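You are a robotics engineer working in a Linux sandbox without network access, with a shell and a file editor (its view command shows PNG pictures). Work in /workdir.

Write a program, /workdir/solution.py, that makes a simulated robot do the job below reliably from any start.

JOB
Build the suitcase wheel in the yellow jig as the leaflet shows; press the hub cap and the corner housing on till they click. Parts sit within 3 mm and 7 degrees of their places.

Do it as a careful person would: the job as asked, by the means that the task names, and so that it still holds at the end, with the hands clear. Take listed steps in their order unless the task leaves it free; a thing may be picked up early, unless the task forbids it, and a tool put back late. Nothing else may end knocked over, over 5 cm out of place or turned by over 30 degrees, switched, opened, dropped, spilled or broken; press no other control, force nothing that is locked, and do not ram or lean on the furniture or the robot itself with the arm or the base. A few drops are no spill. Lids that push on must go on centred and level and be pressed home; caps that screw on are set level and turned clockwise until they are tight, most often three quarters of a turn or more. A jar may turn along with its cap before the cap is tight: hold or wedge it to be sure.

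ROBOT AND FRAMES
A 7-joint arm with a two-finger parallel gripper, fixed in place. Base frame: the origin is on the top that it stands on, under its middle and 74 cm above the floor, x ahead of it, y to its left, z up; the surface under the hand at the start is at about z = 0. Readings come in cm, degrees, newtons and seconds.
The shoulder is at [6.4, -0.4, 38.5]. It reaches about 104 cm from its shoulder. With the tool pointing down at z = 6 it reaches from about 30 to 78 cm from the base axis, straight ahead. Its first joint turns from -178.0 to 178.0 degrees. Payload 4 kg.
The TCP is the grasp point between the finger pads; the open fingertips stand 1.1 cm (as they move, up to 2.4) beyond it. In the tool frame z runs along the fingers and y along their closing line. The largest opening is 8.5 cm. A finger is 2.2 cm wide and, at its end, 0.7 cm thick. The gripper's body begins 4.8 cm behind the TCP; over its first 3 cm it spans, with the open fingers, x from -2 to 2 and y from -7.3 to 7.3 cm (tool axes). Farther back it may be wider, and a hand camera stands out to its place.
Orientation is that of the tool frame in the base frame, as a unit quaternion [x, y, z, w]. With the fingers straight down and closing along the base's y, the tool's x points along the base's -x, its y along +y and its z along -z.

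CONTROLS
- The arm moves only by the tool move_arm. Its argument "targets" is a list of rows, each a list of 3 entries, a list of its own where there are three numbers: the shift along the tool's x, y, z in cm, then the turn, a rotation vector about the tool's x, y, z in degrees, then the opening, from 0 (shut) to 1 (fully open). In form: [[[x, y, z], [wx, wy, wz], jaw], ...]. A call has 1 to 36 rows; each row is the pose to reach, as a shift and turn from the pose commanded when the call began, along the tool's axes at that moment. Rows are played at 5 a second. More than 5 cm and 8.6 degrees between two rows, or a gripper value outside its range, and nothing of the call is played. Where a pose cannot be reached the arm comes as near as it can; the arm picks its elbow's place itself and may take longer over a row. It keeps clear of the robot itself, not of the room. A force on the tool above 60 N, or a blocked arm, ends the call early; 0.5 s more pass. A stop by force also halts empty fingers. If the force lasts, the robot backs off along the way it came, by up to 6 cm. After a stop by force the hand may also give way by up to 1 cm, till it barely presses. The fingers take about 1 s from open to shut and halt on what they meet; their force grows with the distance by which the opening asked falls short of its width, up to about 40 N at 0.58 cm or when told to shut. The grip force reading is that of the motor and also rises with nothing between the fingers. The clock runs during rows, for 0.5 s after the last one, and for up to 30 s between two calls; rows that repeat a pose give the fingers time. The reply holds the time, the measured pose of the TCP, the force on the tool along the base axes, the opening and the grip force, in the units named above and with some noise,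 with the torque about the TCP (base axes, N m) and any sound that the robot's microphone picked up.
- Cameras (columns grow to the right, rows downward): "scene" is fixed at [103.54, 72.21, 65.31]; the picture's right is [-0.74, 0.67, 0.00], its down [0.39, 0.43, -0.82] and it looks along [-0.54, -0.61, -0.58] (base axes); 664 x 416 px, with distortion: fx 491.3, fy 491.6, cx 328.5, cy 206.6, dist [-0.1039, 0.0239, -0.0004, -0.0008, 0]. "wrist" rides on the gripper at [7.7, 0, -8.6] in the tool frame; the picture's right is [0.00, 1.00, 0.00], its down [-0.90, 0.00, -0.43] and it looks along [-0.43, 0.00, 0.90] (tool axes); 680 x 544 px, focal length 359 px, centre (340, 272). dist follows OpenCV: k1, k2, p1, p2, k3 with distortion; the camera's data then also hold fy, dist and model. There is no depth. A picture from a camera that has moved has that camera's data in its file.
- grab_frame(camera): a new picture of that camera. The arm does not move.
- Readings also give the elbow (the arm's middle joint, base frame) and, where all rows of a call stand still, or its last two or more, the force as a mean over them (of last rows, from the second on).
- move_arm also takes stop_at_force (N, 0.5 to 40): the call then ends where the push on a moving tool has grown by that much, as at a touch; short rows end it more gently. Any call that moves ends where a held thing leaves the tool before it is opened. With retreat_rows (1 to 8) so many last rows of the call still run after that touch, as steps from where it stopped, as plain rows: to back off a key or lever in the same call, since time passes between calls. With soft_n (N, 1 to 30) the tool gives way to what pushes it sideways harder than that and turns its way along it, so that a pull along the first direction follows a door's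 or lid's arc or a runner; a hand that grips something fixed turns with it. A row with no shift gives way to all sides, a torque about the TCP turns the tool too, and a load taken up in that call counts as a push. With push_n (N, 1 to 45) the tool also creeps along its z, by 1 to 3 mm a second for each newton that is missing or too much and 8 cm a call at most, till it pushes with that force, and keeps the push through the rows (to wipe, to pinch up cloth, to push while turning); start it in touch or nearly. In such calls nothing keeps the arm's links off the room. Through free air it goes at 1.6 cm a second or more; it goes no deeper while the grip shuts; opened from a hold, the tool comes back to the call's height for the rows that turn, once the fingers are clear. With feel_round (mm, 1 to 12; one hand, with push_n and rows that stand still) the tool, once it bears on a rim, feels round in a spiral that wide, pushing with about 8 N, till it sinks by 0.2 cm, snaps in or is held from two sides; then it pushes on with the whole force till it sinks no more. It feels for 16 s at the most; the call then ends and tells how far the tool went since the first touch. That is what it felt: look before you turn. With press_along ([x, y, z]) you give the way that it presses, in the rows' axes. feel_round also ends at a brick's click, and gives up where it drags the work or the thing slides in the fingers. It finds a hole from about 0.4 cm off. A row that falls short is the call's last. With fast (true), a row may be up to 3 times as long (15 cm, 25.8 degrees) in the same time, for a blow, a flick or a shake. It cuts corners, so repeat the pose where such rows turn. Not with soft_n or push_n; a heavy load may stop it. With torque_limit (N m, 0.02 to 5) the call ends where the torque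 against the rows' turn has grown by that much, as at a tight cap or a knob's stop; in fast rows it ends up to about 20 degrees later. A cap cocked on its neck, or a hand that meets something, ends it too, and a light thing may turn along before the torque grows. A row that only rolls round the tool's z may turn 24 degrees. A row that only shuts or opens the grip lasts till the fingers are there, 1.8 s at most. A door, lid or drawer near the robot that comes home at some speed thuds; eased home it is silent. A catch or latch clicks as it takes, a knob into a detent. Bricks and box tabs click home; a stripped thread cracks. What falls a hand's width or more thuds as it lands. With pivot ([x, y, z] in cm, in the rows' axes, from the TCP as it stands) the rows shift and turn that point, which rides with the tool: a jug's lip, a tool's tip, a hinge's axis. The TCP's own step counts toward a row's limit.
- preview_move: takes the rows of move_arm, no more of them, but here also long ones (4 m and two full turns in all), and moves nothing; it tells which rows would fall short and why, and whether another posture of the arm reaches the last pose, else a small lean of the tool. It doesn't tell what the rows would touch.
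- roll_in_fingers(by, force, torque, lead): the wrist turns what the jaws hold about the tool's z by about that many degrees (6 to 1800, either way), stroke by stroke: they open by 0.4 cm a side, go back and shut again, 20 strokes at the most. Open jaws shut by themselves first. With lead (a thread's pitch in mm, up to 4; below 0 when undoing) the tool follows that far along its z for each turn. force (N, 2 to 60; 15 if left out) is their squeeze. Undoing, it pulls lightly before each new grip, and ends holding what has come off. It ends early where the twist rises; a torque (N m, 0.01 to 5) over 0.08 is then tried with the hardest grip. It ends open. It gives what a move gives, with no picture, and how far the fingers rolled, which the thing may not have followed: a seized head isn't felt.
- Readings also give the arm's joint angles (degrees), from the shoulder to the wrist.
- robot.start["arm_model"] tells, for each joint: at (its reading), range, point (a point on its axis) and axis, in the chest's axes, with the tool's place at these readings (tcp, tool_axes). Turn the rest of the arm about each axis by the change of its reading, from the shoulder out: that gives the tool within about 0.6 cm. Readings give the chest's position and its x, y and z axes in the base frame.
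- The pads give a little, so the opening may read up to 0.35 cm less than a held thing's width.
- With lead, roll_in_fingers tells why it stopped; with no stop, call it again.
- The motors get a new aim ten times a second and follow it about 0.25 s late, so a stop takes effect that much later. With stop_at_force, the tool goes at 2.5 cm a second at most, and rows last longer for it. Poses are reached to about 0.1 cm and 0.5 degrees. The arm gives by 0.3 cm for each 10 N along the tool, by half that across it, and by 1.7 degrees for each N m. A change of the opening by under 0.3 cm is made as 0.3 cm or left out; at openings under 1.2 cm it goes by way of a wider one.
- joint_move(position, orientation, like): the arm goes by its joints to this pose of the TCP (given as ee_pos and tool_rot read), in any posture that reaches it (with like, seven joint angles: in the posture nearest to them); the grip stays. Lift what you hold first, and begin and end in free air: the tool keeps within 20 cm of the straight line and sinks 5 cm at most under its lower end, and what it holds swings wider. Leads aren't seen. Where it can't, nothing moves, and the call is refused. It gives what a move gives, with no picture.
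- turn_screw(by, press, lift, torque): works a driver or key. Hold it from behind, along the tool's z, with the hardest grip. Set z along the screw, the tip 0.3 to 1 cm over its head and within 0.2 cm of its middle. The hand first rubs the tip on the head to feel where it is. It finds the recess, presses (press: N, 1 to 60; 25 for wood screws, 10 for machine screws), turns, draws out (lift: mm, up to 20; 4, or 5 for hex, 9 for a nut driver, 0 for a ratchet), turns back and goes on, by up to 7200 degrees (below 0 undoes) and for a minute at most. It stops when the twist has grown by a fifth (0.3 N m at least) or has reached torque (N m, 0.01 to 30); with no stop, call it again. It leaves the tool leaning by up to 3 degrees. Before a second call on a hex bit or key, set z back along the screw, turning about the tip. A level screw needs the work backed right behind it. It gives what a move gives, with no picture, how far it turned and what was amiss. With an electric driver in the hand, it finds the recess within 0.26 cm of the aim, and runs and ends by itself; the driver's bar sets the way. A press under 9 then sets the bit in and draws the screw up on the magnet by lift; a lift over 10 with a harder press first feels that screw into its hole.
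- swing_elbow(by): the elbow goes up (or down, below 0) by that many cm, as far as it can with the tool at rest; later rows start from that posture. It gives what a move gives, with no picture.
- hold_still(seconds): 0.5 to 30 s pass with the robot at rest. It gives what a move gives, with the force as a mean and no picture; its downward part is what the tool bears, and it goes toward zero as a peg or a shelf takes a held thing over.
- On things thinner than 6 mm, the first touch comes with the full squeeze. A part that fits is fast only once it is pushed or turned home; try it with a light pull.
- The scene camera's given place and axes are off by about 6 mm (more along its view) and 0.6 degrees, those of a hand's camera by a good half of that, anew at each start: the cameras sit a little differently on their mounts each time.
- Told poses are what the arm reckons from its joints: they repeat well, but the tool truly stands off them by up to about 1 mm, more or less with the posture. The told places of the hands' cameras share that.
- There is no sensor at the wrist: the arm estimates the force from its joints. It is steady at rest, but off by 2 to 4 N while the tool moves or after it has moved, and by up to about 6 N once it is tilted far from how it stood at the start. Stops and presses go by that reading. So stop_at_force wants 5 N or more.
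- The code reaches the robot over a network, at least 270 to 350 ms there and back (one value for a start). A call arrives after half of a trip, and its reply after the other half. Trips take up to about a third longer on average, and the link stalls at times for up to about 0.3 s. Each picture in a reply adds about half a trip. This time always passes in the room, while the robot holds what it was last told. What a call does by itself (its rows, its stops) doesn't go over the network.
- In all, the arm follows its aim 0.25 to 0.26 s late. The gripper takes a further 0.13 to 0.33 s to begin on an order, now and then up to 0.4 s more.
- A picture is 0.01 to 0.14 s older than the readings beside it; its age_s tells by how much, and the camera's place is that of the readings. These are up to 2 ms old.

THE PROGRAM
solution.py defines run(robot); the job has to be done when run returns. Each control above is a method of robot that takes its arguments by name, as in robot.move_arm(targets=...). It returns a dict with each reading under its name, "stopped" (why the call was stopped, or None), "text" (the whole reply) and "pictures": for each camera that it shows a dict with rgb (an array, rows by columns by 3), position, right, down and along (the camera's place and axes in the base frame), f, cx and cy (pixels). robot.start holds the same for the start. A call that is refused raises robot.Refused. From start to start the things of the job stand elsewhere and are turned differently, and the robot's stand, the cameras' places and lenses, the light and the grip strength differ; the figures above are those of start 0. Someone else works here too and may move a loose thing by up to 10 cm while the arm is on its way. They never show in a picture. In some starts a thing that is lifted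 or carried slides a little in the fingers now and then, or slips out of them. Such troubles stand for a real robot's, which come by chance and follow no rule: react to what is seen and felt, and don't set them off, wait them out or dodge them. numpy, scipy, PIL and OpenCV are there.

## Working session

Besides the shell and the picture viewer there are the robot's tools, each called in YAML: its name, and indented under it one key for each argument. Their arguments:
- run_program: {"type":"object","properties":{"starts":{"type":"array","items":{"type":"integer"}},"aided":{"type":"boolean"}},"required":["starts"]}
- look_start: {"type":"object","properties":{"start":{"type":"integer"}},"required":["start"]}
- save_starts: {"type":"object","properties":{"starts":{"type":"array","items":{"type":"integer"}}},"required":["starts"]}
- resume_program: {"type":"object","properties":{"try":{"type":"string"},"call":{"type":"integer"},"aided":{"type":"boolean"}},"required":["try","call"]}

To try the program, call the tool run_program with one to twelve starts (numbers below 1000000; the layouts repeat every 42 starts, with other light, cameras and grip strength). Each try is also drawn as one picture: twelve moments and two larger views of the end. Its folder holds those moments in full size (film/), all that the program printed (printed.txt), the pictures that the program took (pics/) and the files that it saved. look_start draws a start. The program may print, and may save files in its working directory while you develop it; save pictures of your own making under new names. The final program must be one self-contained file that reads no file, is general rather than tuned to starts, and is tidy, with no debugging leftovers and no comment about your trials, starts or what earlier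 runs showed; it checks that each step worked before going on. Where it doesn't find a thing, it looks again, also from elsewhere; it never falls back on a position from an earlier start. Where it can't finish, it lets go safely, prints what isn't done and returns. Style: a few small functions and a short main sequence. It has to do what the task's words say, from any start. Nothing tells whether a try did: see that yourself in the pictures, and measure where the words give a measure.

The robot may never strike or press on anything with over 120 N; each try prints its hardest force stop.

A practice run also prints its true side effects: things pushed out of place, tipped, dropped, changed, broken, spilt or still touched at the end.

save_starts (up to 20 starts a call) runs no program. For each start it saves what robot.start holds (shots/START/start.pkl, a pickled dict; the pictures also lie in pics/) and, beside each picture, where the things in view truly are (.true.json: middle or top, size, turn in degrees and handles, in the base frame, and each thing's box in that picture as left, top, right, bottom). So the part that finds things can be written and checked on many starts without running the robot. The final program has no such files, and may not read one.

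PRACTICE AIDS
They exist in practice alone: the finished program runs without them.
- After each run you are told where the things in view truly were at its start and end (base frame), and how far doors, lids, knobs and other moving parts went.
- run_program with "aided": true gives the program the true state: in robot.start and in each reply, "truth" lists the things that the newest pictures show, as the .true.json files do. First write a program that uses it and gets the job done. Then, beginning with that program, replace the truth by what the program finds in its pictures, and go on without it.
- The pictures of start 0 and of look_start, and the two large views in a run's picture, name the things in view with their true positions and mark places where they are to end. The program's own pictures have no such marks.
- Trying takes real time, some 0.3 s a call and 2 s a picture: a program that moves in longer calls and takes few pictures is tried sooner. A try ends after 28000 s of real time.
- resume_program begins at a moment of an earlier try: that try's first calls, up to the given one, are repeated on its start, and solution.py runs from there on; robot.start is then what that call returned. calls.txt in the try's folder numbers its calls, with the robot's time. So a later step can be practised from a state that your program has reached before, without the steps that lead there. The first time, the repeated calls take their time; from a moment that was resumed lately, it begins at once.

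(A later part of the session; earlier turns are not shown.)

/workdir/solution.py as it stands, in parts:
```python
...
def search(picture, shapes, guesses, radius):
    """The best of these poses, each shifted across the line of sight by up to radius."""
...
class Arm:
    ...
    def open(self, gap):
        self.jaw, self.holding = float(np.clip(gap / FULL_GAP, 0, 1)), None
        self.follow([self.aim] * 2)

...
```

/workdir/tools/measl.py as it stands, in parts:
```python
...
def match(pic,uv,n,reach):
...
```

```bash
cd /workdir; cp solution.py /tmp/sol_017.py
cat > tools/brief.py <<'E'
import sys,re,glob
# one line per part: how it went
for f in sys.argv[1:]:
    print(f)
    out='';F=0;n=0
    for l in open(f+'/log.txt'):
        l=l.rstrip()
        m=re.search(r'F=\[(.*?)\]',l)
        if m: F=max(F,max(abs(float(x)) for x in m.group(1).split(',')))
        if 'snap' in l and m: out+=f" snap{max(abs(float(x)) for x in m.group(1).split(',')):.0f}"
        v=re.search(r'\[(.*?)\]',l); c=lambda:",".join(f"{float(x)*100:.0f}" for x in v.group(1).split())
        if l.startswith('ENDED'): 
            name=l[9:l.index('[')].split(); out+=f" | {name[0][0]}{name[-1][:3]} E{c()}"
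        elif l.startswith('PUSHED'): out+=f" P{c()} F{F:.0f}"; F=0
        elif l.startswith('PRESSED'): out+=f" PR{c()} F{F:.0f}"; F=0
        elif l.startswith('RESTS'): out+=f" R{c()} m{l.split(']')[1].split()[0]}"
        elif l.startswith('TROUBLE'): out+=" !"+l[8:25]
    print(out)
E
python tools/brief.py runs/017_start{0,3,5,6,9,11,12,14,21,25,2,7}; grep -h TOUCH runs/017*/log.txt | awk '{print $2,$3,$5,$0}' | sed 's/TOUCH.*tilt [0-9]* //; s/\] .*//; s/\[//' | awk '{printf "%s%s:%s:%s ", substr($1,1,1),substr($2,1,1),$3,$6}'
```

```text
runs/017_start0
 | apin E1,5,-31 R-3,0,-3 m0.66 | lwhe E-2,-3,8 R-0,-6,3 m0.61 | lbea E-8,-5,401 P6,2,63 F25 PR-6,-0,8 F24 R-0,-3,-1 m0.7 | wfor E-9,-2,16 R-7,-1,24 m0.55 | ubea E-6,4,190 P10,-1,8 F22 R-4,-1,28 m0.7 PR-9,1,6 F14 R-1,3,21 m0.68 | uwhe E-9,-6,11 R-3,-4,12 m0.76 | hcap E-9,-3,9 snap20 P3,6,-4 F24 R-19,2,48 m0.49 snap2 | chou E-11,2,-1 P-13,0,0 F10 R-4,-3,-6 m0.62
runs/017_start3
 | apin E-2,1,10 R-2,-3,-4 m0.67 | lwhe E-6,-1,-3 R-5,-1,11 m0.66 | lbea E-6,-0,406 P3,-0,49 F33 PR-6,-0,4 F35 R7,-1,2 m0.64 | wfor E-6,-2,13 R2,-4,12 m0.57 | ubea E-8,2,188 P10,-6,7 F24 R-6,-4,27 m0.64 PR7,3,0 F17 R-10,-2,17 m0.67 | uwhe E-4,-8,8 R-2,-6,10 m0.75 | hcap E-6,1,4 snap22 P-2,1,-10 F27 R-11,-1,29 m0.51 snap6 | chou E-14,2,-1 P-11,7,-1 F14 R-2,-2,-7 m0.59
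runs/017_start5
 | apin E-3,-3,-9 R2,-2,-6 m0.63 | lwhe E-6,-0,4 R-2,0,5 m0.59 | lbea E-4,2,412 P3,-5,39 F21 PR-5,-5,1 F32 R-1,5,6 m0.72 | wfor E-5,-1,13 R-0,-2,15 m0.62 | ubea E-10,-6,191 P5,4,5 F27 R37,-5,-12 m0.29 PR-7,-3,8 F36 R2,-2,22 m0.73 | uwhe E-7,-6,9 R5,-1,10 m0.76 | hcap E-3,-4,16 snap13 P-6,3,1 F18 R-10,4,23 m0.67 snap3 | chou E-18,0,-3 P-16,0,-4 F11 R-7,-1,-4 m0.63
runs/017_start6
 | apin E-1,-1,-6 R2,-0,-11 m0.72 | lwhe E-5,-4,7 R2,-9,5 m0.79 | lbea E-7,2,401 P-1,1,55 F20 PR-3,-10,1 F19 R2,5,1 m0.72 | wfor E-8,6,18 R-2,1,18 m0.63 | ubea E-12,-0,197 P6,1,12 F27 R36,-22,-13 m0.3 PR-4,-9,1 F35 R-1,-1,25 m0.77 | uwhe E-5,-2,15 R1,-6,8 m0.75 | hcap E-0,-3,18 P-3,4,3 F38 R-9,-0,42 m0.59 snap24 PR7,5,1 F29 R-5,-2,5 m0.64 snap1 | chou E-9,-0,7 P-15,1,7 F9 R-5,-5,-5 m0.64
runs/017_start9
 | apin E-6,2,17 R2,5,6 m0.65 | lwhe E-7,-3,6 R4,4,12 m0.54 | lbea E-6,3,402 P15,-4,33 F24 PR-3,5,4 F39 R10,-5,-5 m0.68 | wfor E-13,-0,16 R4,4,9 m0.5 | ubea E-12,0,175 P5,-3,-2 F23 R-3,1,26 m0.63 | uwhe E-7,2,13 R3,3,14 m0.69 | hcap E-3,-7,11 snap18 P-7,-0,-6 F24 R-8,4,14 m0.48 snap1 | chou E-14,1,4 P-17,-5,2 F8 R-5,-0,-3 m0.5
runs/017_start11
 | apin E-0,1,-12 R-8,5,-9 m0.67 !it is no longer w | lwhe E3,4,1 R0,2,6 m0.75 | lbea E7,4,410 P-4,-7,54 F26 PR-15,-6,1 F35 R-8,1,5 m0.71 | wfor E-1,-0,1 R-5,3,19 m0.53 | ubea E-4,-2,190 P4,2,-1 F34 R-16,15,10 m0.3 PR-13,-2,2 F32 R1,-3,24 m0.7 | uwhe E2,8,10 R-3,4,11 m0.79 | hcap E5,2,6 snap12 P5,3,-7 F19 R11,-4,35 m0.51 snap4 | chou E-6,-6,-1 P-9,1,3 F9 R-7,5,-4 m0.68
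runs/017_start12
 | apin E-4,3,-2 R3,3,-14 m0.75 | lwhe E-1,6,0 R2,9,3 m0.76 | lbea E-2,4,395 P4,1,54 F17 PR-6,-3,5 F23 R0,1,-8 m0.68 | wfor E-11,-3,15 R-6,3,22 m0.59 | ubea E-8,-1,195 P2,-1,5 F30 R32,-12,-7 m0.27 PR-4,-2,6 F39 R1,2,17 m0.73 | uwhe E-4,-4,10 R2,-1,7 m0.76 | hcap E-9,0,12 snap20 P4,0,-4 F23 R-9,3,37 m0.52 snap3 | chou E-12,3,-1 P-14,1,0 F11 R-5,-2,-3 m0.58
runs/017_start14
 | apin E-4,-0,3 R8,-3,-15 m0.68 | lwhe E1,-3,6 R7,-4,3 m0.62 | lbea E-12,-4,405 P6,4,59 F23 PR1,2,0 F20 R2,5,-0 m0.74 | wfor E-5,-1,17 R-1,-4,18 m0.64 | ubea E-13,2,193 P8,-8,10 F28 R24,-14,17 m0.35 PR0,-4,5 F29 R-2,3,21 m0.77 | uwhe E-5,2,10 R-2,1,10 m0.76 | hcap E-4,-4,10 snap19 P-7,1,-7 F24 R-9,1,33 m0.58 snap2 | chou E-6,-2,-0 P-15,-0,0 F10 R-5,-5,-3 m0.63
runs/017_start21
 | apin E-1,4,-2 R6,-2,-17 m0.74 | lwhe E-2,1,6 R-1,-2,5 m0.56 | lbea E-4,6,408 P-2,-3,52 F35 PR-2,1,7 F38 R7,-7,-2 m0.75 | wfor E-0,1,12 R-5,-6,21 m0.61 | ubea E-8,8,197 P-0,-2,1 F36 R18,-5,25 m0.41 PR1,5,3 F39 R-10,-5,12 m0.81 !it is no longer w | uwhe E-2,4,11 R3,-1,9 m0.76 | hcap E-8,4,13 snap15 P10,-1,4 F23 R-3,-1,19 m0.6 snap6 | chou E-13,-4,1 P-11,-3,-1 F11 R-5,-3,-3 m0.6
runs/017_start25
 | apin E3,1,-6 R-2,3,-6 m0.59 | lwhe E-3,-6,5 R-4,-3,8 m0.7 | lbea E3,-1,402 P1,0,66 F28 PR-8,3,7 F26 R-3,6,1 m0.66 | wfor E4,-1,6 R0,-4,10 m0.45 | ubea E4,-0,198 P2,2,9 F30 R-26,22,-3 m0.27 PR-1,-3,10 F39 R0,1,29 m0.61
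runs/017_start2
 | apin E-3,5,-11 R-6,3,-11 m0.59 | lwhe E2,2,4 R-0,1,8 m0.72 | lbea E12,-3,403 P-3,3,50 F28 PR3,-6,6 F30 R-6,-1,-11 m0.69 | wfor E2,2,13 R4,3,19 m0.41 | ubea E4,-5,190 P-2,4,-0 F33 R3,6,27 m0.62 PR-4,4,9 F19 R9,4,20 m0.62 !it slipped out of !it was not found !it was not found !it was not found !it was not found !it was not found
runs/017_start7
 | apin E-3,1,25 R-2,-1,18 m0.24 R4,0,9 m0.23
lb:0:-0.32 ub:0:-0.21 hc:5:0.01 lb:0:-0.12 ub:0:-0.1 hc:0:-0.07 lb:0:-0.12 ub:0:-0.04 hc:0:0.04 lb:10:-0.11 ub:0:-0.23 hc:0:-0.07 lb:0:-0.04 ub:0:-0.01 lb:0:-0.09 ub:5:-0.15 hc:0:-0.07 lb:0:-0.06 ub:0:-0.13 lb:0:-0.17 ub:0:-0.28 hc:0:-0.04 lb:0:-0.18 ub:0:-0.14 hc:0:-0.01 lb:0:-0.25 ub:0:-0.17 hc:0:-0.06 lb:0:-0.05 ub:0:-0.22 hc:0:-0. 
```

```bash
cd /workdir && python tools/show.py runs/017_start7 | head -30; grep -B8 -m1 TROUBLE runs/017_start2/log.txt | cut -c1-220
```

```text
   grip axle pin at [63.3 10.5 -0.4] polar [58.25 10.38  4.97 -0.    0.   -0.38]
   measure axle pin [63.14 10.54 -0.47] d [-0.16  0.05 -0.07] tilt [ 0.28 -0.07] m 0.59
   grip axle pin at [63.14 10.54 -0.47] polar [58.12 10.44  4.9   0.12  0.26 -0.44]
   measure axle pin [63.17 10.54 -0.41] d [0.04 0.   0.06] tilt [ 0.43 -0.13] m 0.61
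   track axle pin [0.05 0.03 6.22] d [-0.52  1.13  0.  ] [0.05 0.03 0.82] m 0.37
   seat tool yaw in jig -180 [ 59.    21.72   7.02   0.57   0.73 -21.73]
   track axle pin [0.31 0.   5.63] d [-0.03  2.39  0.  ] [ 0.26 -0.03 -0.59] m 0.48
   track axle pin [0.35 0.   5.55] d [-0.1  -0.24  0.  ] [ 0.04  0.   -0.08] m 0.50
   track axle pin [0.38 0.   5.48] d [-0.04 -0.04 -0.  ] [ 0.03 -0.   -0.07] m 0.50
   track axle pin [0.39 0.   5.44] d [-0.05 -0.37  0.  ] [ 0.01  0.   -0.04] m 0.51
   track axle pin [0.42 0.   5.4 ] d [-0.03 -0.23 -0.  ] [ 0.02 -0.   -0.04] m 0.53
ENDED AT axle pin [-0.03  0.01  0.25] stroke 0.25 aside (0, 0)
   measure axle pin [60.67 21.87  0.9 ] d [0.02 0.   0.18] tilt [ 0.2 -0.1] m 0.24
RESTS AT [-0.02 -0.01  0.18] 0.24 lean 0.0
   measure axle pin [60.62 21.86  0.82] d [-0.04 -0.    0.09] tilt [ 0.25 -0.04] m 0.23
RESTS AT [0.04 0.   0.09] 0.23 lean 0.1
Traceback (most recent call last):
  File "solution.py", line 1127, in run
    _run(rec)
    ~~~~^^^^^
  File "solution.py", line 989, in run
    install(arm, bench, part)
    ~~~~~~~^^^^^^^^^^^^^^^^^^
  File "solution.py", line 980, in install
    raise Trouble("it does not sit in its place")
<run_path>.Trouble: it does not sit in its place

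   measure upper wheel [ 69.88 -16.11  -0.04] d [ 0.   -0.02  0.01] tilt [ 0.52 -0.11] m 0.80
#151 move n=6 t=263.9 p=[69.76, -16.05, 2.32] F=[0.9, -1.0, 1.3] gap=6.64 el=50 q7=-7 {'stop_at_force': 6}  err=[-3, 0, -2] 0.1
#152 move n=2 t=266.2 p=[69.76, -16.05, 2.36] F=[0.8, -1.0, 1.7] gap=4.87 el=50 q7=-7   err=[-2, 0, 3] 0.1
#153 picture 37 wrist
   track upper wheel [0.06 0.   2.4 ] d [-0.02 -0.23 -0.  ] [0.06 0.   0.03] m 0.74
#154 move n=5 t=268.6 p=[69.8, -16.09, 4.38] F=[-0.1, -1.4, -1.3] gap=4.87 el=51 q7=-7   err=[2, -4, 4] 0.1
   seat tool yaw in jig -0 [ 38.58 -10.45   6.83   0.1   -0.14  10.27]
#155 move n=14 t=271.0 p=[59.16, -11.91, 14.59] F=[1.0, -0.4, -0.8] gap=1.36 el=65 q7=-11  heard: thud | stopped in row 7: the held thing left the tool; the commanded pose is now the measured one err=lost
TROUBLE it slipped out of the fingers
```

```bash
cd /workdir && python - <<'E'
import cv2,numpy as np
def tiles(f):
    import glob
    ov=np.vstack([cv2.imread(x) for x in sorted(glob.glob(f+'/ov?.jpg'))])
    t=[ov[r*320:r*320+320,c*320:c*320+320] for r in range(ov.shape[0]//320) for c in range(5)]
    return [x for x in t if x.mean()>1]
a=tiles('runs/017_start7'); b=tiles('runs/017_start25')
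s=[a[0],a[1],a[2],a[3],a[11],a[14],b[-4],b[-3],b[-2],b[-1]]
cv2.imwrite('/tmp/a.png',np.vstack([np.hstack(s[i:i+5]) for i in range(0,10,5)]))
E
```

```text
(no output)
```

View /tmp/a.png

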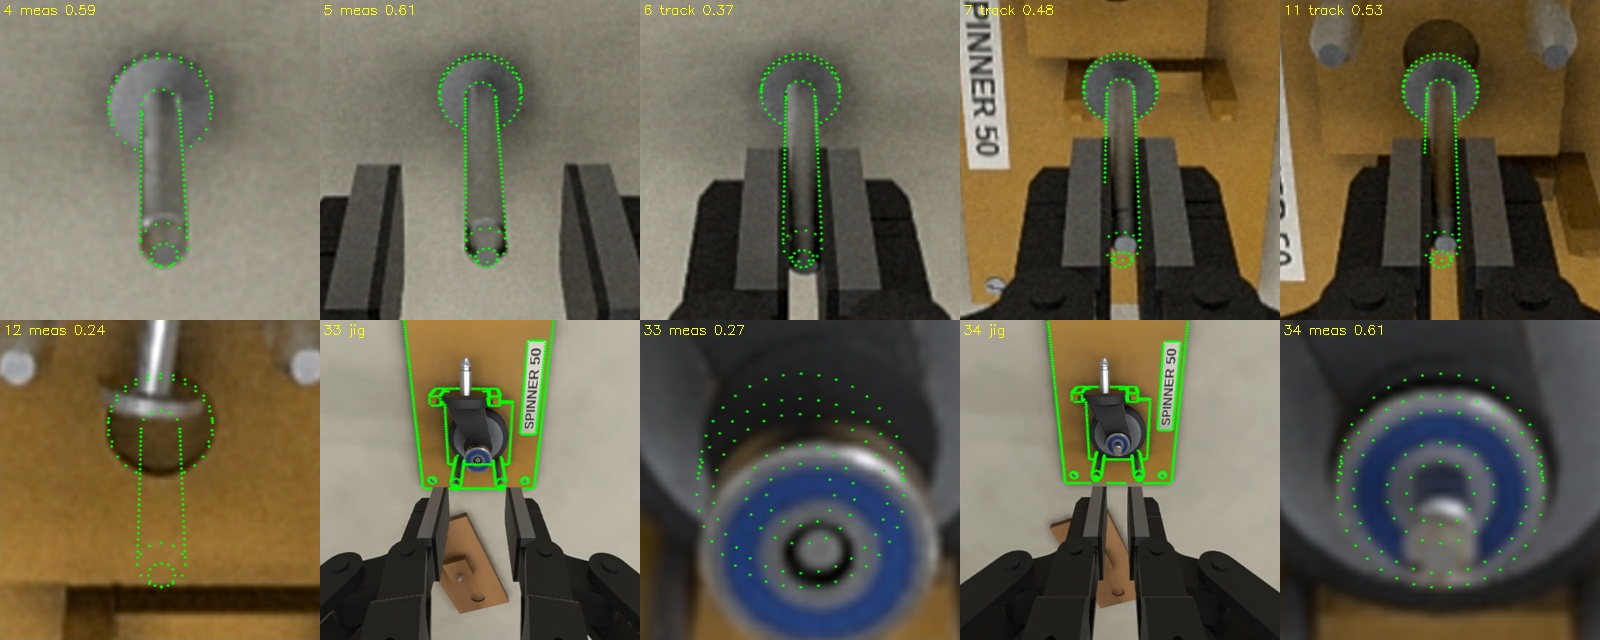

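```bash
cd /workdir && python - <<'E'
import re,glob,numpy as np
for f in sorted(glob.glob('runs/017_start*'),key=lambda s:int(s.split('start')[1])):
    prev=None;out=[]
    for l in open(f+'/log.txt'):
        m=re.match(r'   track (.*?) \[(.*?)\] d \[(.*?)\] \[(.*?)\] m (\S+)',l)
        if m:
            r=np.array(m.group(3).split(),float); d=np.array(m.group(4).split(),float)
            if np.abs(d).max()>.16 or np.abs(r).max()>1.6: out.append(f"{m.group(1)}{'' if prev==m.group(1) else '(first)'} r{r[1]:.1f} x{d[0]:.2f} z{d[2]:.2f} m{m.group(5)}")
            prev=m.group(1)
    print(f[9:],'; '.join(out))
E
for s in 5 21 11; do python tools/show.py runs/017_start$s | grep "push#" | head -4 | sed 's/[0-9.]*\///g'; done
```

```text
start0 
start2 
start3 
start5 
start6 
start7 axle pin(first) r1.1 x0.05 z0.82 m0.37; axle pin r2.4 x0.26 z-0.59 m0.48
start9 axle pin r1.6 x0.15 z-0.26 m0.55
start11 
start12 
start14 corner housing r2.1 x-0.08 z0.08 m0.38
start21 axle pin r-0.4 x0.05 z0.86 m0.62
start25 
   push#61 5 9 12 17 17 17 19 18 19 19 18 19 18 20 17 16 21
   push#84 5 10 14 18 20 24 22 21 23 22 23 24 22 24 21 23 23 23 27 32
   push#140 5 8 13 15 18 19 18 19 19 17 22 27
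   push#159 4 10 12 17 23 24 26 27 27 28 28 28 32 36
   push#67 6 10 13 19 23 24 26 26 26 25 24 25 25 24 26 24 29 35
   push#91 7 13 18 25 24 26 22 25 32 38
   push#137 7 11 14 20 22 27 26 26 26 26 26 31 36
   push#157 7 13 18 24 26 25 25 27 26 31 39
   push#66 7 10 16 19 19 19 20 20 19 17 19 18 19 19 21 26
   push#88 8 15 19 18 19 19 19 19 20 20 20 19 21 18 21 30 35
   push#141 6 11 17 18 18 17 17 17 19 28 34
   push#159 8 15 22 23 22 22 22 22 28 32
```

```bash
cd /workdir; ls; ls runs | tail -20; wc -l src/*.py tools/*.py
```

```text
build.sh
lib0.py
pics
runs
shots
solution.py
src
start0
tools
view
010_start14
011_start2
011_start4
012_start4
013_start4
014_start4
015_start4
016_start4
017_start0
017_start11
017_start12
017_start14
017_start2
017_start21
017_start25
017_start3
017_start5
017_start6
017_start7
017_start9
  140 src/a_geom.py
   96 src/b_models.py
  189 src/c_vision.py
  130 src/d_arm.py
  117 src/e_find.py
   82 src/f_plan.py
  227 src/g_work.py
    8 src/z_main.py
   18 tools/brief.py
   26 tools/col.py
  148 tools/dev_tail.py
   20 tools/draw.py
   38 tools/ev_find.py
   30 tools/leaf.py
   12 tools/load.py
   17 tools/m1.py
   42 tools/m2.py
   30 tools/m3.py
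   95 tools/meas.py
   95 tools/measl.py
   15 tools/mont.py
   22 tools/show.py
   17 tools/tab.py
   56 tools/tri.py
 1670 total
```

```bash
cd /workdir; cat src/a_geom.py src/b_models.py
```

```text
"""Builds the suitcase wheel in its jig: pin, wheel, bearing, fork, bearing, wheel, hub cap, corner housing.

Parts are found by colour, and measured on the table, in the hand and in the jig by fitting their shapes to the
edges in the hand camera's pictures. Lengths are in cm, angles in degrees, forces in N.
"""
from dataclasses import dataclass, replace
from functools import cached_property

import cv2
import numpy as np
from scipy.ndimage import gaussian_filter1d
from scipy.spatial.transform import Rotation

# ---------------------------------------------------------------- poses (4 x 4, cm and degrees)


def pose(x=0.0, y=0.0, z=0.0, rx=0.0, ry=0.0, rz=0.0):
    """A shift and a rotation vector as one matrix."""
    matrix = np.eye(4)
    matrix[:3, :3] = cv2.Rodrigues(np.radians([rx, ry, rz]))[0]
    matrix[:3, 3] = x, y, z
    return matrix


def coordinates(matrix):
    """The six arguments of pose() that give this matrix."""
    return np.r_[matrix[:3, 3], Rotation.from_matrix(matrix[:3, :3]).as_rotvec(degrees=True)]


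def apply(matrix, points):
    return np.asarray(points, float) @ matrix[:3, :3].T + matrix[:3, 3]


inv = np.linalg.inv
norm = np.linalg.norm


def yaw_of(matrix):
    return np.degrees(np.arctan2(matrix[1, 0], matrix[0, 0]))


def lean_of(matrix):
    """How far the z axis is from pointing straight up."""
    return np.degrees(np.arccos(np.clip(matrix[2, 2], -1, 1)))


def wrap(angle):
    return (angle + 180) % 360 - 180


# ---------------------------------------------------------------- shapes


class Prism:
    """A convex outline drawn out from low to high along an axis; with low == high, a mere marking."""

    def __init__(self, outline, low, high, axis=2):
        self.outline, self.low, self.high = np.array(outline, float), low, high
        self.axes = np.roll(np.eye(3), -1 - axis, 0)
        side = np.roll(self.outline, -1, 0) - self.outline
        outward = np.c_[side[:, 1], -side[:, 0]] / norm(side, axis=1)[:, None]
        self.normals = np.vstack([outward @ self.axes[:2], self.axes[2], -self.axes[2]])
        self.offsets = np.r_[(outward * self.outline).sum(1), high, -low]

    def distance(self, points):
        return (points @ self.normals.T - self.offsets).max(-1)

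    def hides(self, points, eye):
        """Whether the solid stands between each point and the eye."""
        if self.high == self.low:
            return np.zeros(len(points), bool)
        rate = (eye - points) @ self.normals.T + 1e-12
        cross = (self.offsets - 0.02 - points @ self.normals.T) / rate
        enter = np.where(rate < 0, cross, 0).max(1)
        return enter < np.where(rate > 0, cross, 1).min(1)

    def segments(self, eye):
        low, high = (np.c_[self.outline, np.full(len(self.outline), h)] for h in (self.low, self.high))
        rims = [(high, np.roll(high, -1, 0))]
        return rims + [(low, np.roll(low, -1, 0)), (low, high)] if self.high > self.low else rims

    @cached_property
    def skeleton(self):
        """The corners, and points all along the edges."""
        corners = [np.c_[self.outline, [height] * len(self.outline)] @ self.axes for height in (self.low, self.high)]
        return np.vstack(corners + [self.edges(np.full(3, 99.0), 0.4)[0]])

    def edges(self, eye, step):
        """Points along the edges, with the edges' directions."""
        points, tangents = [np.zeros((0, 3))], [np.zeros((0, 3))]
        for starts, ends in self.segments(self.axes @ eye):
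            for start, end in zip(starts, ends):
                count = int(norm(end - start) / step)
                points.append(start + np.outer((np.arange(count) + 1) / (count + 1), end - start))
                tangents.append(np.tile(end - start, (count, 1)))
        return np.vstack(points) @ self.axes, np.vstack(tangents) @ self.axes


class Drum(Prism):
    """A cylinder; with low == high, a circle on a face."""

    def __init__(self, radius, low, high, at=(0, 0), axis=2):
        self.radius, self.at = radius, np.array(at, float)
        super().__init__(self.at + radius * circle(16), low, high, axis)

    def segments(self, eye):
        toward = eye[:2] - self.at
        spread = np.arccos(min(1, self.radius / norm(toward)))
        angles = np.arctan2(toward[1], toward[0]) + np.array([-spread, spread])
        flanks = self.at + self.radius * np.c_[np.cos(angles), np.sin(angles)]
        return [(np.c_[flanks, [self.low] * 2], np.c_[flanks, [self.high] * 2])]

    def edges(self, eye, step):
        points, tangents = super().edges(eye, step)
        spokes = circle(max(12, int(6.3 * self.radius / step)))
        for height in {self.low, self.high}:
            points = np.vstack([points, np.c_[self.at + self.radius * spokes, [height] * len(spokes)] @ self.axes])
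            tangents = np.vstack([tangents, np.c_[-spokes[:, 1], spokes[:, 0], [0] * len(spokes)] @ self.axes])
        return points, tangents


def circle(count):
    angles = np.arange(count) * 2 * np.pi / count
    return np.c_[np.cos(angles), np.sin(angles)]


def box(x0, x1, y0, y1, z0, z1):
    return Prism([(x0, y0), (x1, y0), (x1, y1), (x0, y1)], z0, z1)


def ring(radius, height, at=(0, 0), axis=2):
    return Drum(radius, height, height, at, axis)


def hidden(shapes, points, eye):
    return np.any([shape.hides(points, eye) for shape in shapes], axis=0)


def skeleton(shapes):
    return np.vstack([shape.skeleton for shape in shapes])


# ---------------------------------------------------------------- what the things look like

PLATE_TOP, PIN_TIP, WHEEL_TOP = 0.8, 6.65, 2.72
JIG = [box(-6, 13.5, -5.5, 5.5, 0.06, PLATE_TOP), box(-2.99, 2.68, -2.79, 2.79, PLATE_TOP, 1.42), ring(0.85, 1.42),
       box(-0.27, 7.27, -5.11, -3.69, 0.82, 0.82), box(3, 3.68, -0.77, 2.77, PLATE_TOP, 1.9),
       box(3, 3.68, -1.55, -0.77, PLATE_TOP, 3.75), box(3, 3.68, 2.77, 3.55, PLATE_TOP, 3.75),
       *[ring(0.37, 0.92, (x, y)) for x in (-5, 12.5) for y in (-4.5, 4.5)],
       *[Drum(0.39, 1.42, 5.62, (-2.44, y)) for y in (-1.7, 1.7)],
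       *[ring(0.2, 6.22, (-2.44, y)) for y in (-1.7, 1.7)]]
TYRE = Drum(2.48, 0.27, 1.03)
HOUSING_SIDE = [(1, -2.78), (2.61, -2.78), (4.6, -1.65), (4.78, -1.14), (4.78, 2.78), (1, 2.78)]
BOARD = [box(-8.3, 6.7, -3.5, 3.5, 0, 0.8), box(-0.7, 2.1, -1.3, 1.5, 0.8, 1.7), Drum(0.25, 1.7, 2.5)]
ROBOT_BASE = [box(-14, 13, -14, 22, 4, 9.8)]
LEAFLET = [box(-21, 21, 0, 0.5, height, height + 2) for height in range(0, 30, 2)]
LEAFLET_LEAN = 28
LEAFLET_PRINT = {
    (0.62, 0.42, 0.2): [(-18, 22.3), (-15.5, 21.3), (-12, 21.8), (-7.5, 4.3), (-1, 3.1), (2.5, 3.1), (3, 4.6),
                        (7.5, 2.5), (7.5, 5), (7.5, 7.3), (17.5, 2.5), (17.5, 5), (17.5, 7.3), (11, 7.6)],
    (0.2, 0.28, 0.45): [(-12, 4.3), (-1.3, 5.5), (0.3, 7), (14.3, 4.7), (14.3, 6.3)],
    (1.0, 1.0, 1.05): [(5.4, 2.5), (5.4, 5), (5.4, 7.3), (19.5, 2.5), (19.5, 7), (8, 0.6), (17, 0.6), (-9.3, 6.8),
                       (3, 7.3), (-15, 19), (-12, 25), (-7, 2.1), (-7.5, 7.3), (-18, 14), (-18, 25.5)],
}


@dataclass(eq=False)
class Part:
    """A part in its own frame, whose z is up when it is mounted; the jig's origin lies under its pocket."""
    name: str
    shapes: list
    seat: tuple                     # its origin in the jig when mounted
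    stroke: float                   # how far from its seat it meets the pin, the pocket or the stem
    width: float                    # between the pads
    band: tuple                     # the heights that the pads cover
    patch: tuple                    # the colour that gives it away, and the least and greatest length of that patch
    mark: tuple                     # colour, radius and height of a circle on it that tells it from the others
    rest: float = 0                 # the height of its origin where it waits
    grip: tuple = None              # x, y and turn of the place to take it, unless it is round
    side: tuple = (0, 0, 1)         # from where it is put on
    clicks: bool = False


PIN = Part("axle pin", [Drum(0.8, 0, 0.21), Drum(0.295, 0.21, 5.12), ring(0.16, 5.42)],
           (0, 0, 1.2), 0.25, 0.6, (2.9, 5.4), ("steel", 1, 12), ("grey", 0.55, 0.2))
GREY_WHEEL = Part("lower wheel", [TYRE, ring(2.0, 1.3), ring(0.99, 1.3)],
                  (0, 0, 1.42), 5.23, 5, (0.25, 1.1), ("black", 4.2, 7), ("grey", 1.5, 1.3))
RED_WHEEL = Part("upper wheel", [TYRE, *[ring(radius, 1.3) for radius in (2.0, 1.83, 1.21, 0.32)]],
                 (0, 0, 4.5), 1.65, 5, (0.25, 1.1), ("red", 3, 4.8), ("red", 1.52, 1.3))
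BEARING = [Drum(0.93, 0, 0.6), *[ring(radius, 0.6) for radius in (0.785, 0.487, 0.305)]]
LOWER_BEARING = Part("lower bearing", BEARING, (0, 0, 2.2), 4.45, 1.9, (0.0, 0.6), ("blue", 0.9, 2.6), ("blue", 0.63, 0.6))
UPPER_BEARING = replace(LOWER_BEARING, name="upper bearing", seat=(0, 0, 4.4), stroke=2.25)
CAP = Part("hub cap", [Drum(1.085, 0, 0.87), ring(0.95, 1.1)],
           (0, 0, 5.82), 0.83, 2.2, (0.0, 0.9), ("red", 1.6, 3.6), ("red", 0.4, 1.1), clicks=True)
FORK = Part("wheel fork",
            [Drum(1.06, -0.79, 0.79), ring(0.3, 0.79), Prism([(0.3, -0.98), (3, -0.3), (3, 2.12), (0.3, 0.76)], -0.72, 0.72),
             Drum(1.66, 3.19, 3.81, (1, 0), 0), ring(1.51, 3, (1, 0), 0), Drum(0.39, 3.81, 5.75, (1, 0), 0),
             ring(0.19, 6.19, (1, 0), 0)],
            (0, 0, 3.6), 3.85, 2.12, (-0.5, 0.8), ("black", 4.2, 9), ("black", 0.7, 0.8), rest=2.5, grip=(0.3, 0.07, 14))
HOUSING = Part("corner housing",
               [Drum(1.6, 0, 0.6, axis=0), ring(0.44, 0, axis=0), box(0.6, 0.99, -2.78, 2.78, -2.78, 2.78),
                Drum(0.845, 0.99, 2.99, axis=0), ring(0.44, 2.99, axis=0), Prism(HOUSING_SIDE, -2.78, -2.42),
                Prism([(-y, x) for x, y in HOUSING_SIDE], 2.42, 2.78, 1)],
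               (3.8, 1, 3.65), 2.4, 5.6, (-1.7, 2.0), ("blue", 4.5, 13), ("blue", 0.1, 0), rest=2.8, grip=(1.4, 0, 0),
               side=(1, 0, 0), clicks=True)
STEPS = [PIN, GREY_WHEEL, LOWER_BEARING, FORK, UPPER_BEARING, RED_WHEEL, CAP, HOUSING]

CAMERA_IN_TOOL = pose(7.7, 0, -8.6, ry=-25.48) @ pose(rz=90)
FULL_GAP = 8.5


def fingertip(gap):
    """How far the fingertips stand beyond the TCP at this opening."""
    return np.sqrt(5.749 ** 2 - (gap / 2 - 0.57) ** 2) - 3.27


def pads(gap):
    tip, inner = fingertip(gap), gap / 2
    face = [(tip - 3.75, -1.1), (tip - 0.4, -1.1), (tip, -0.7), (tip, 0.7), (tip - 0.4, 1.1), (tip - 3.75, 1.1)]
    return [Prism(face, *sorted(side * (inner + np.array(layer))), 1)
            for side in (-1, 1) for layer in ((0.01, 0.16), (0.16, 0.675))]


def fingers(gap):
    """The pads, fingers and links with a little to spare, and the gripper's body."""
    tip, inner = fingertip(gap), gap / 2
    links = [(min(inner, 2.5), -8), (7.3, -8), (inner + 3.2, tip - 4.6), (inner + 2, tip - 3.75), (inner, tip - 3.75)]
    return [box(-1.15, 1.15, inner - 0.05, inner + 0.75, tip - 3.8, tip + 0.03),
            box(-1.15, 1.15, -inner - 0.75, -inner + 0.05, tip - 3.8, tip + 0.03),
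            box(-0.85, 0.85, inner, inner + 1.6, tip - 3.8, tip - 0.5),
            box(-0.85, 0.85, -inner - 1.6, -inner, tip - 3.8, tip - 0.5),
            Prism(links, -2, 2, 0), Prism([(-y, z) for y, z in links[::-1]], -2, 2, 0),
            box(-3, 3, -4.3, 4.3, -9, -6.2)]


WRIST = [box(3, 10.3, -2.7, 2.7, -13, -7), Drum(4.8, -17, -7.5), Drum(9, -31, -17)]
```

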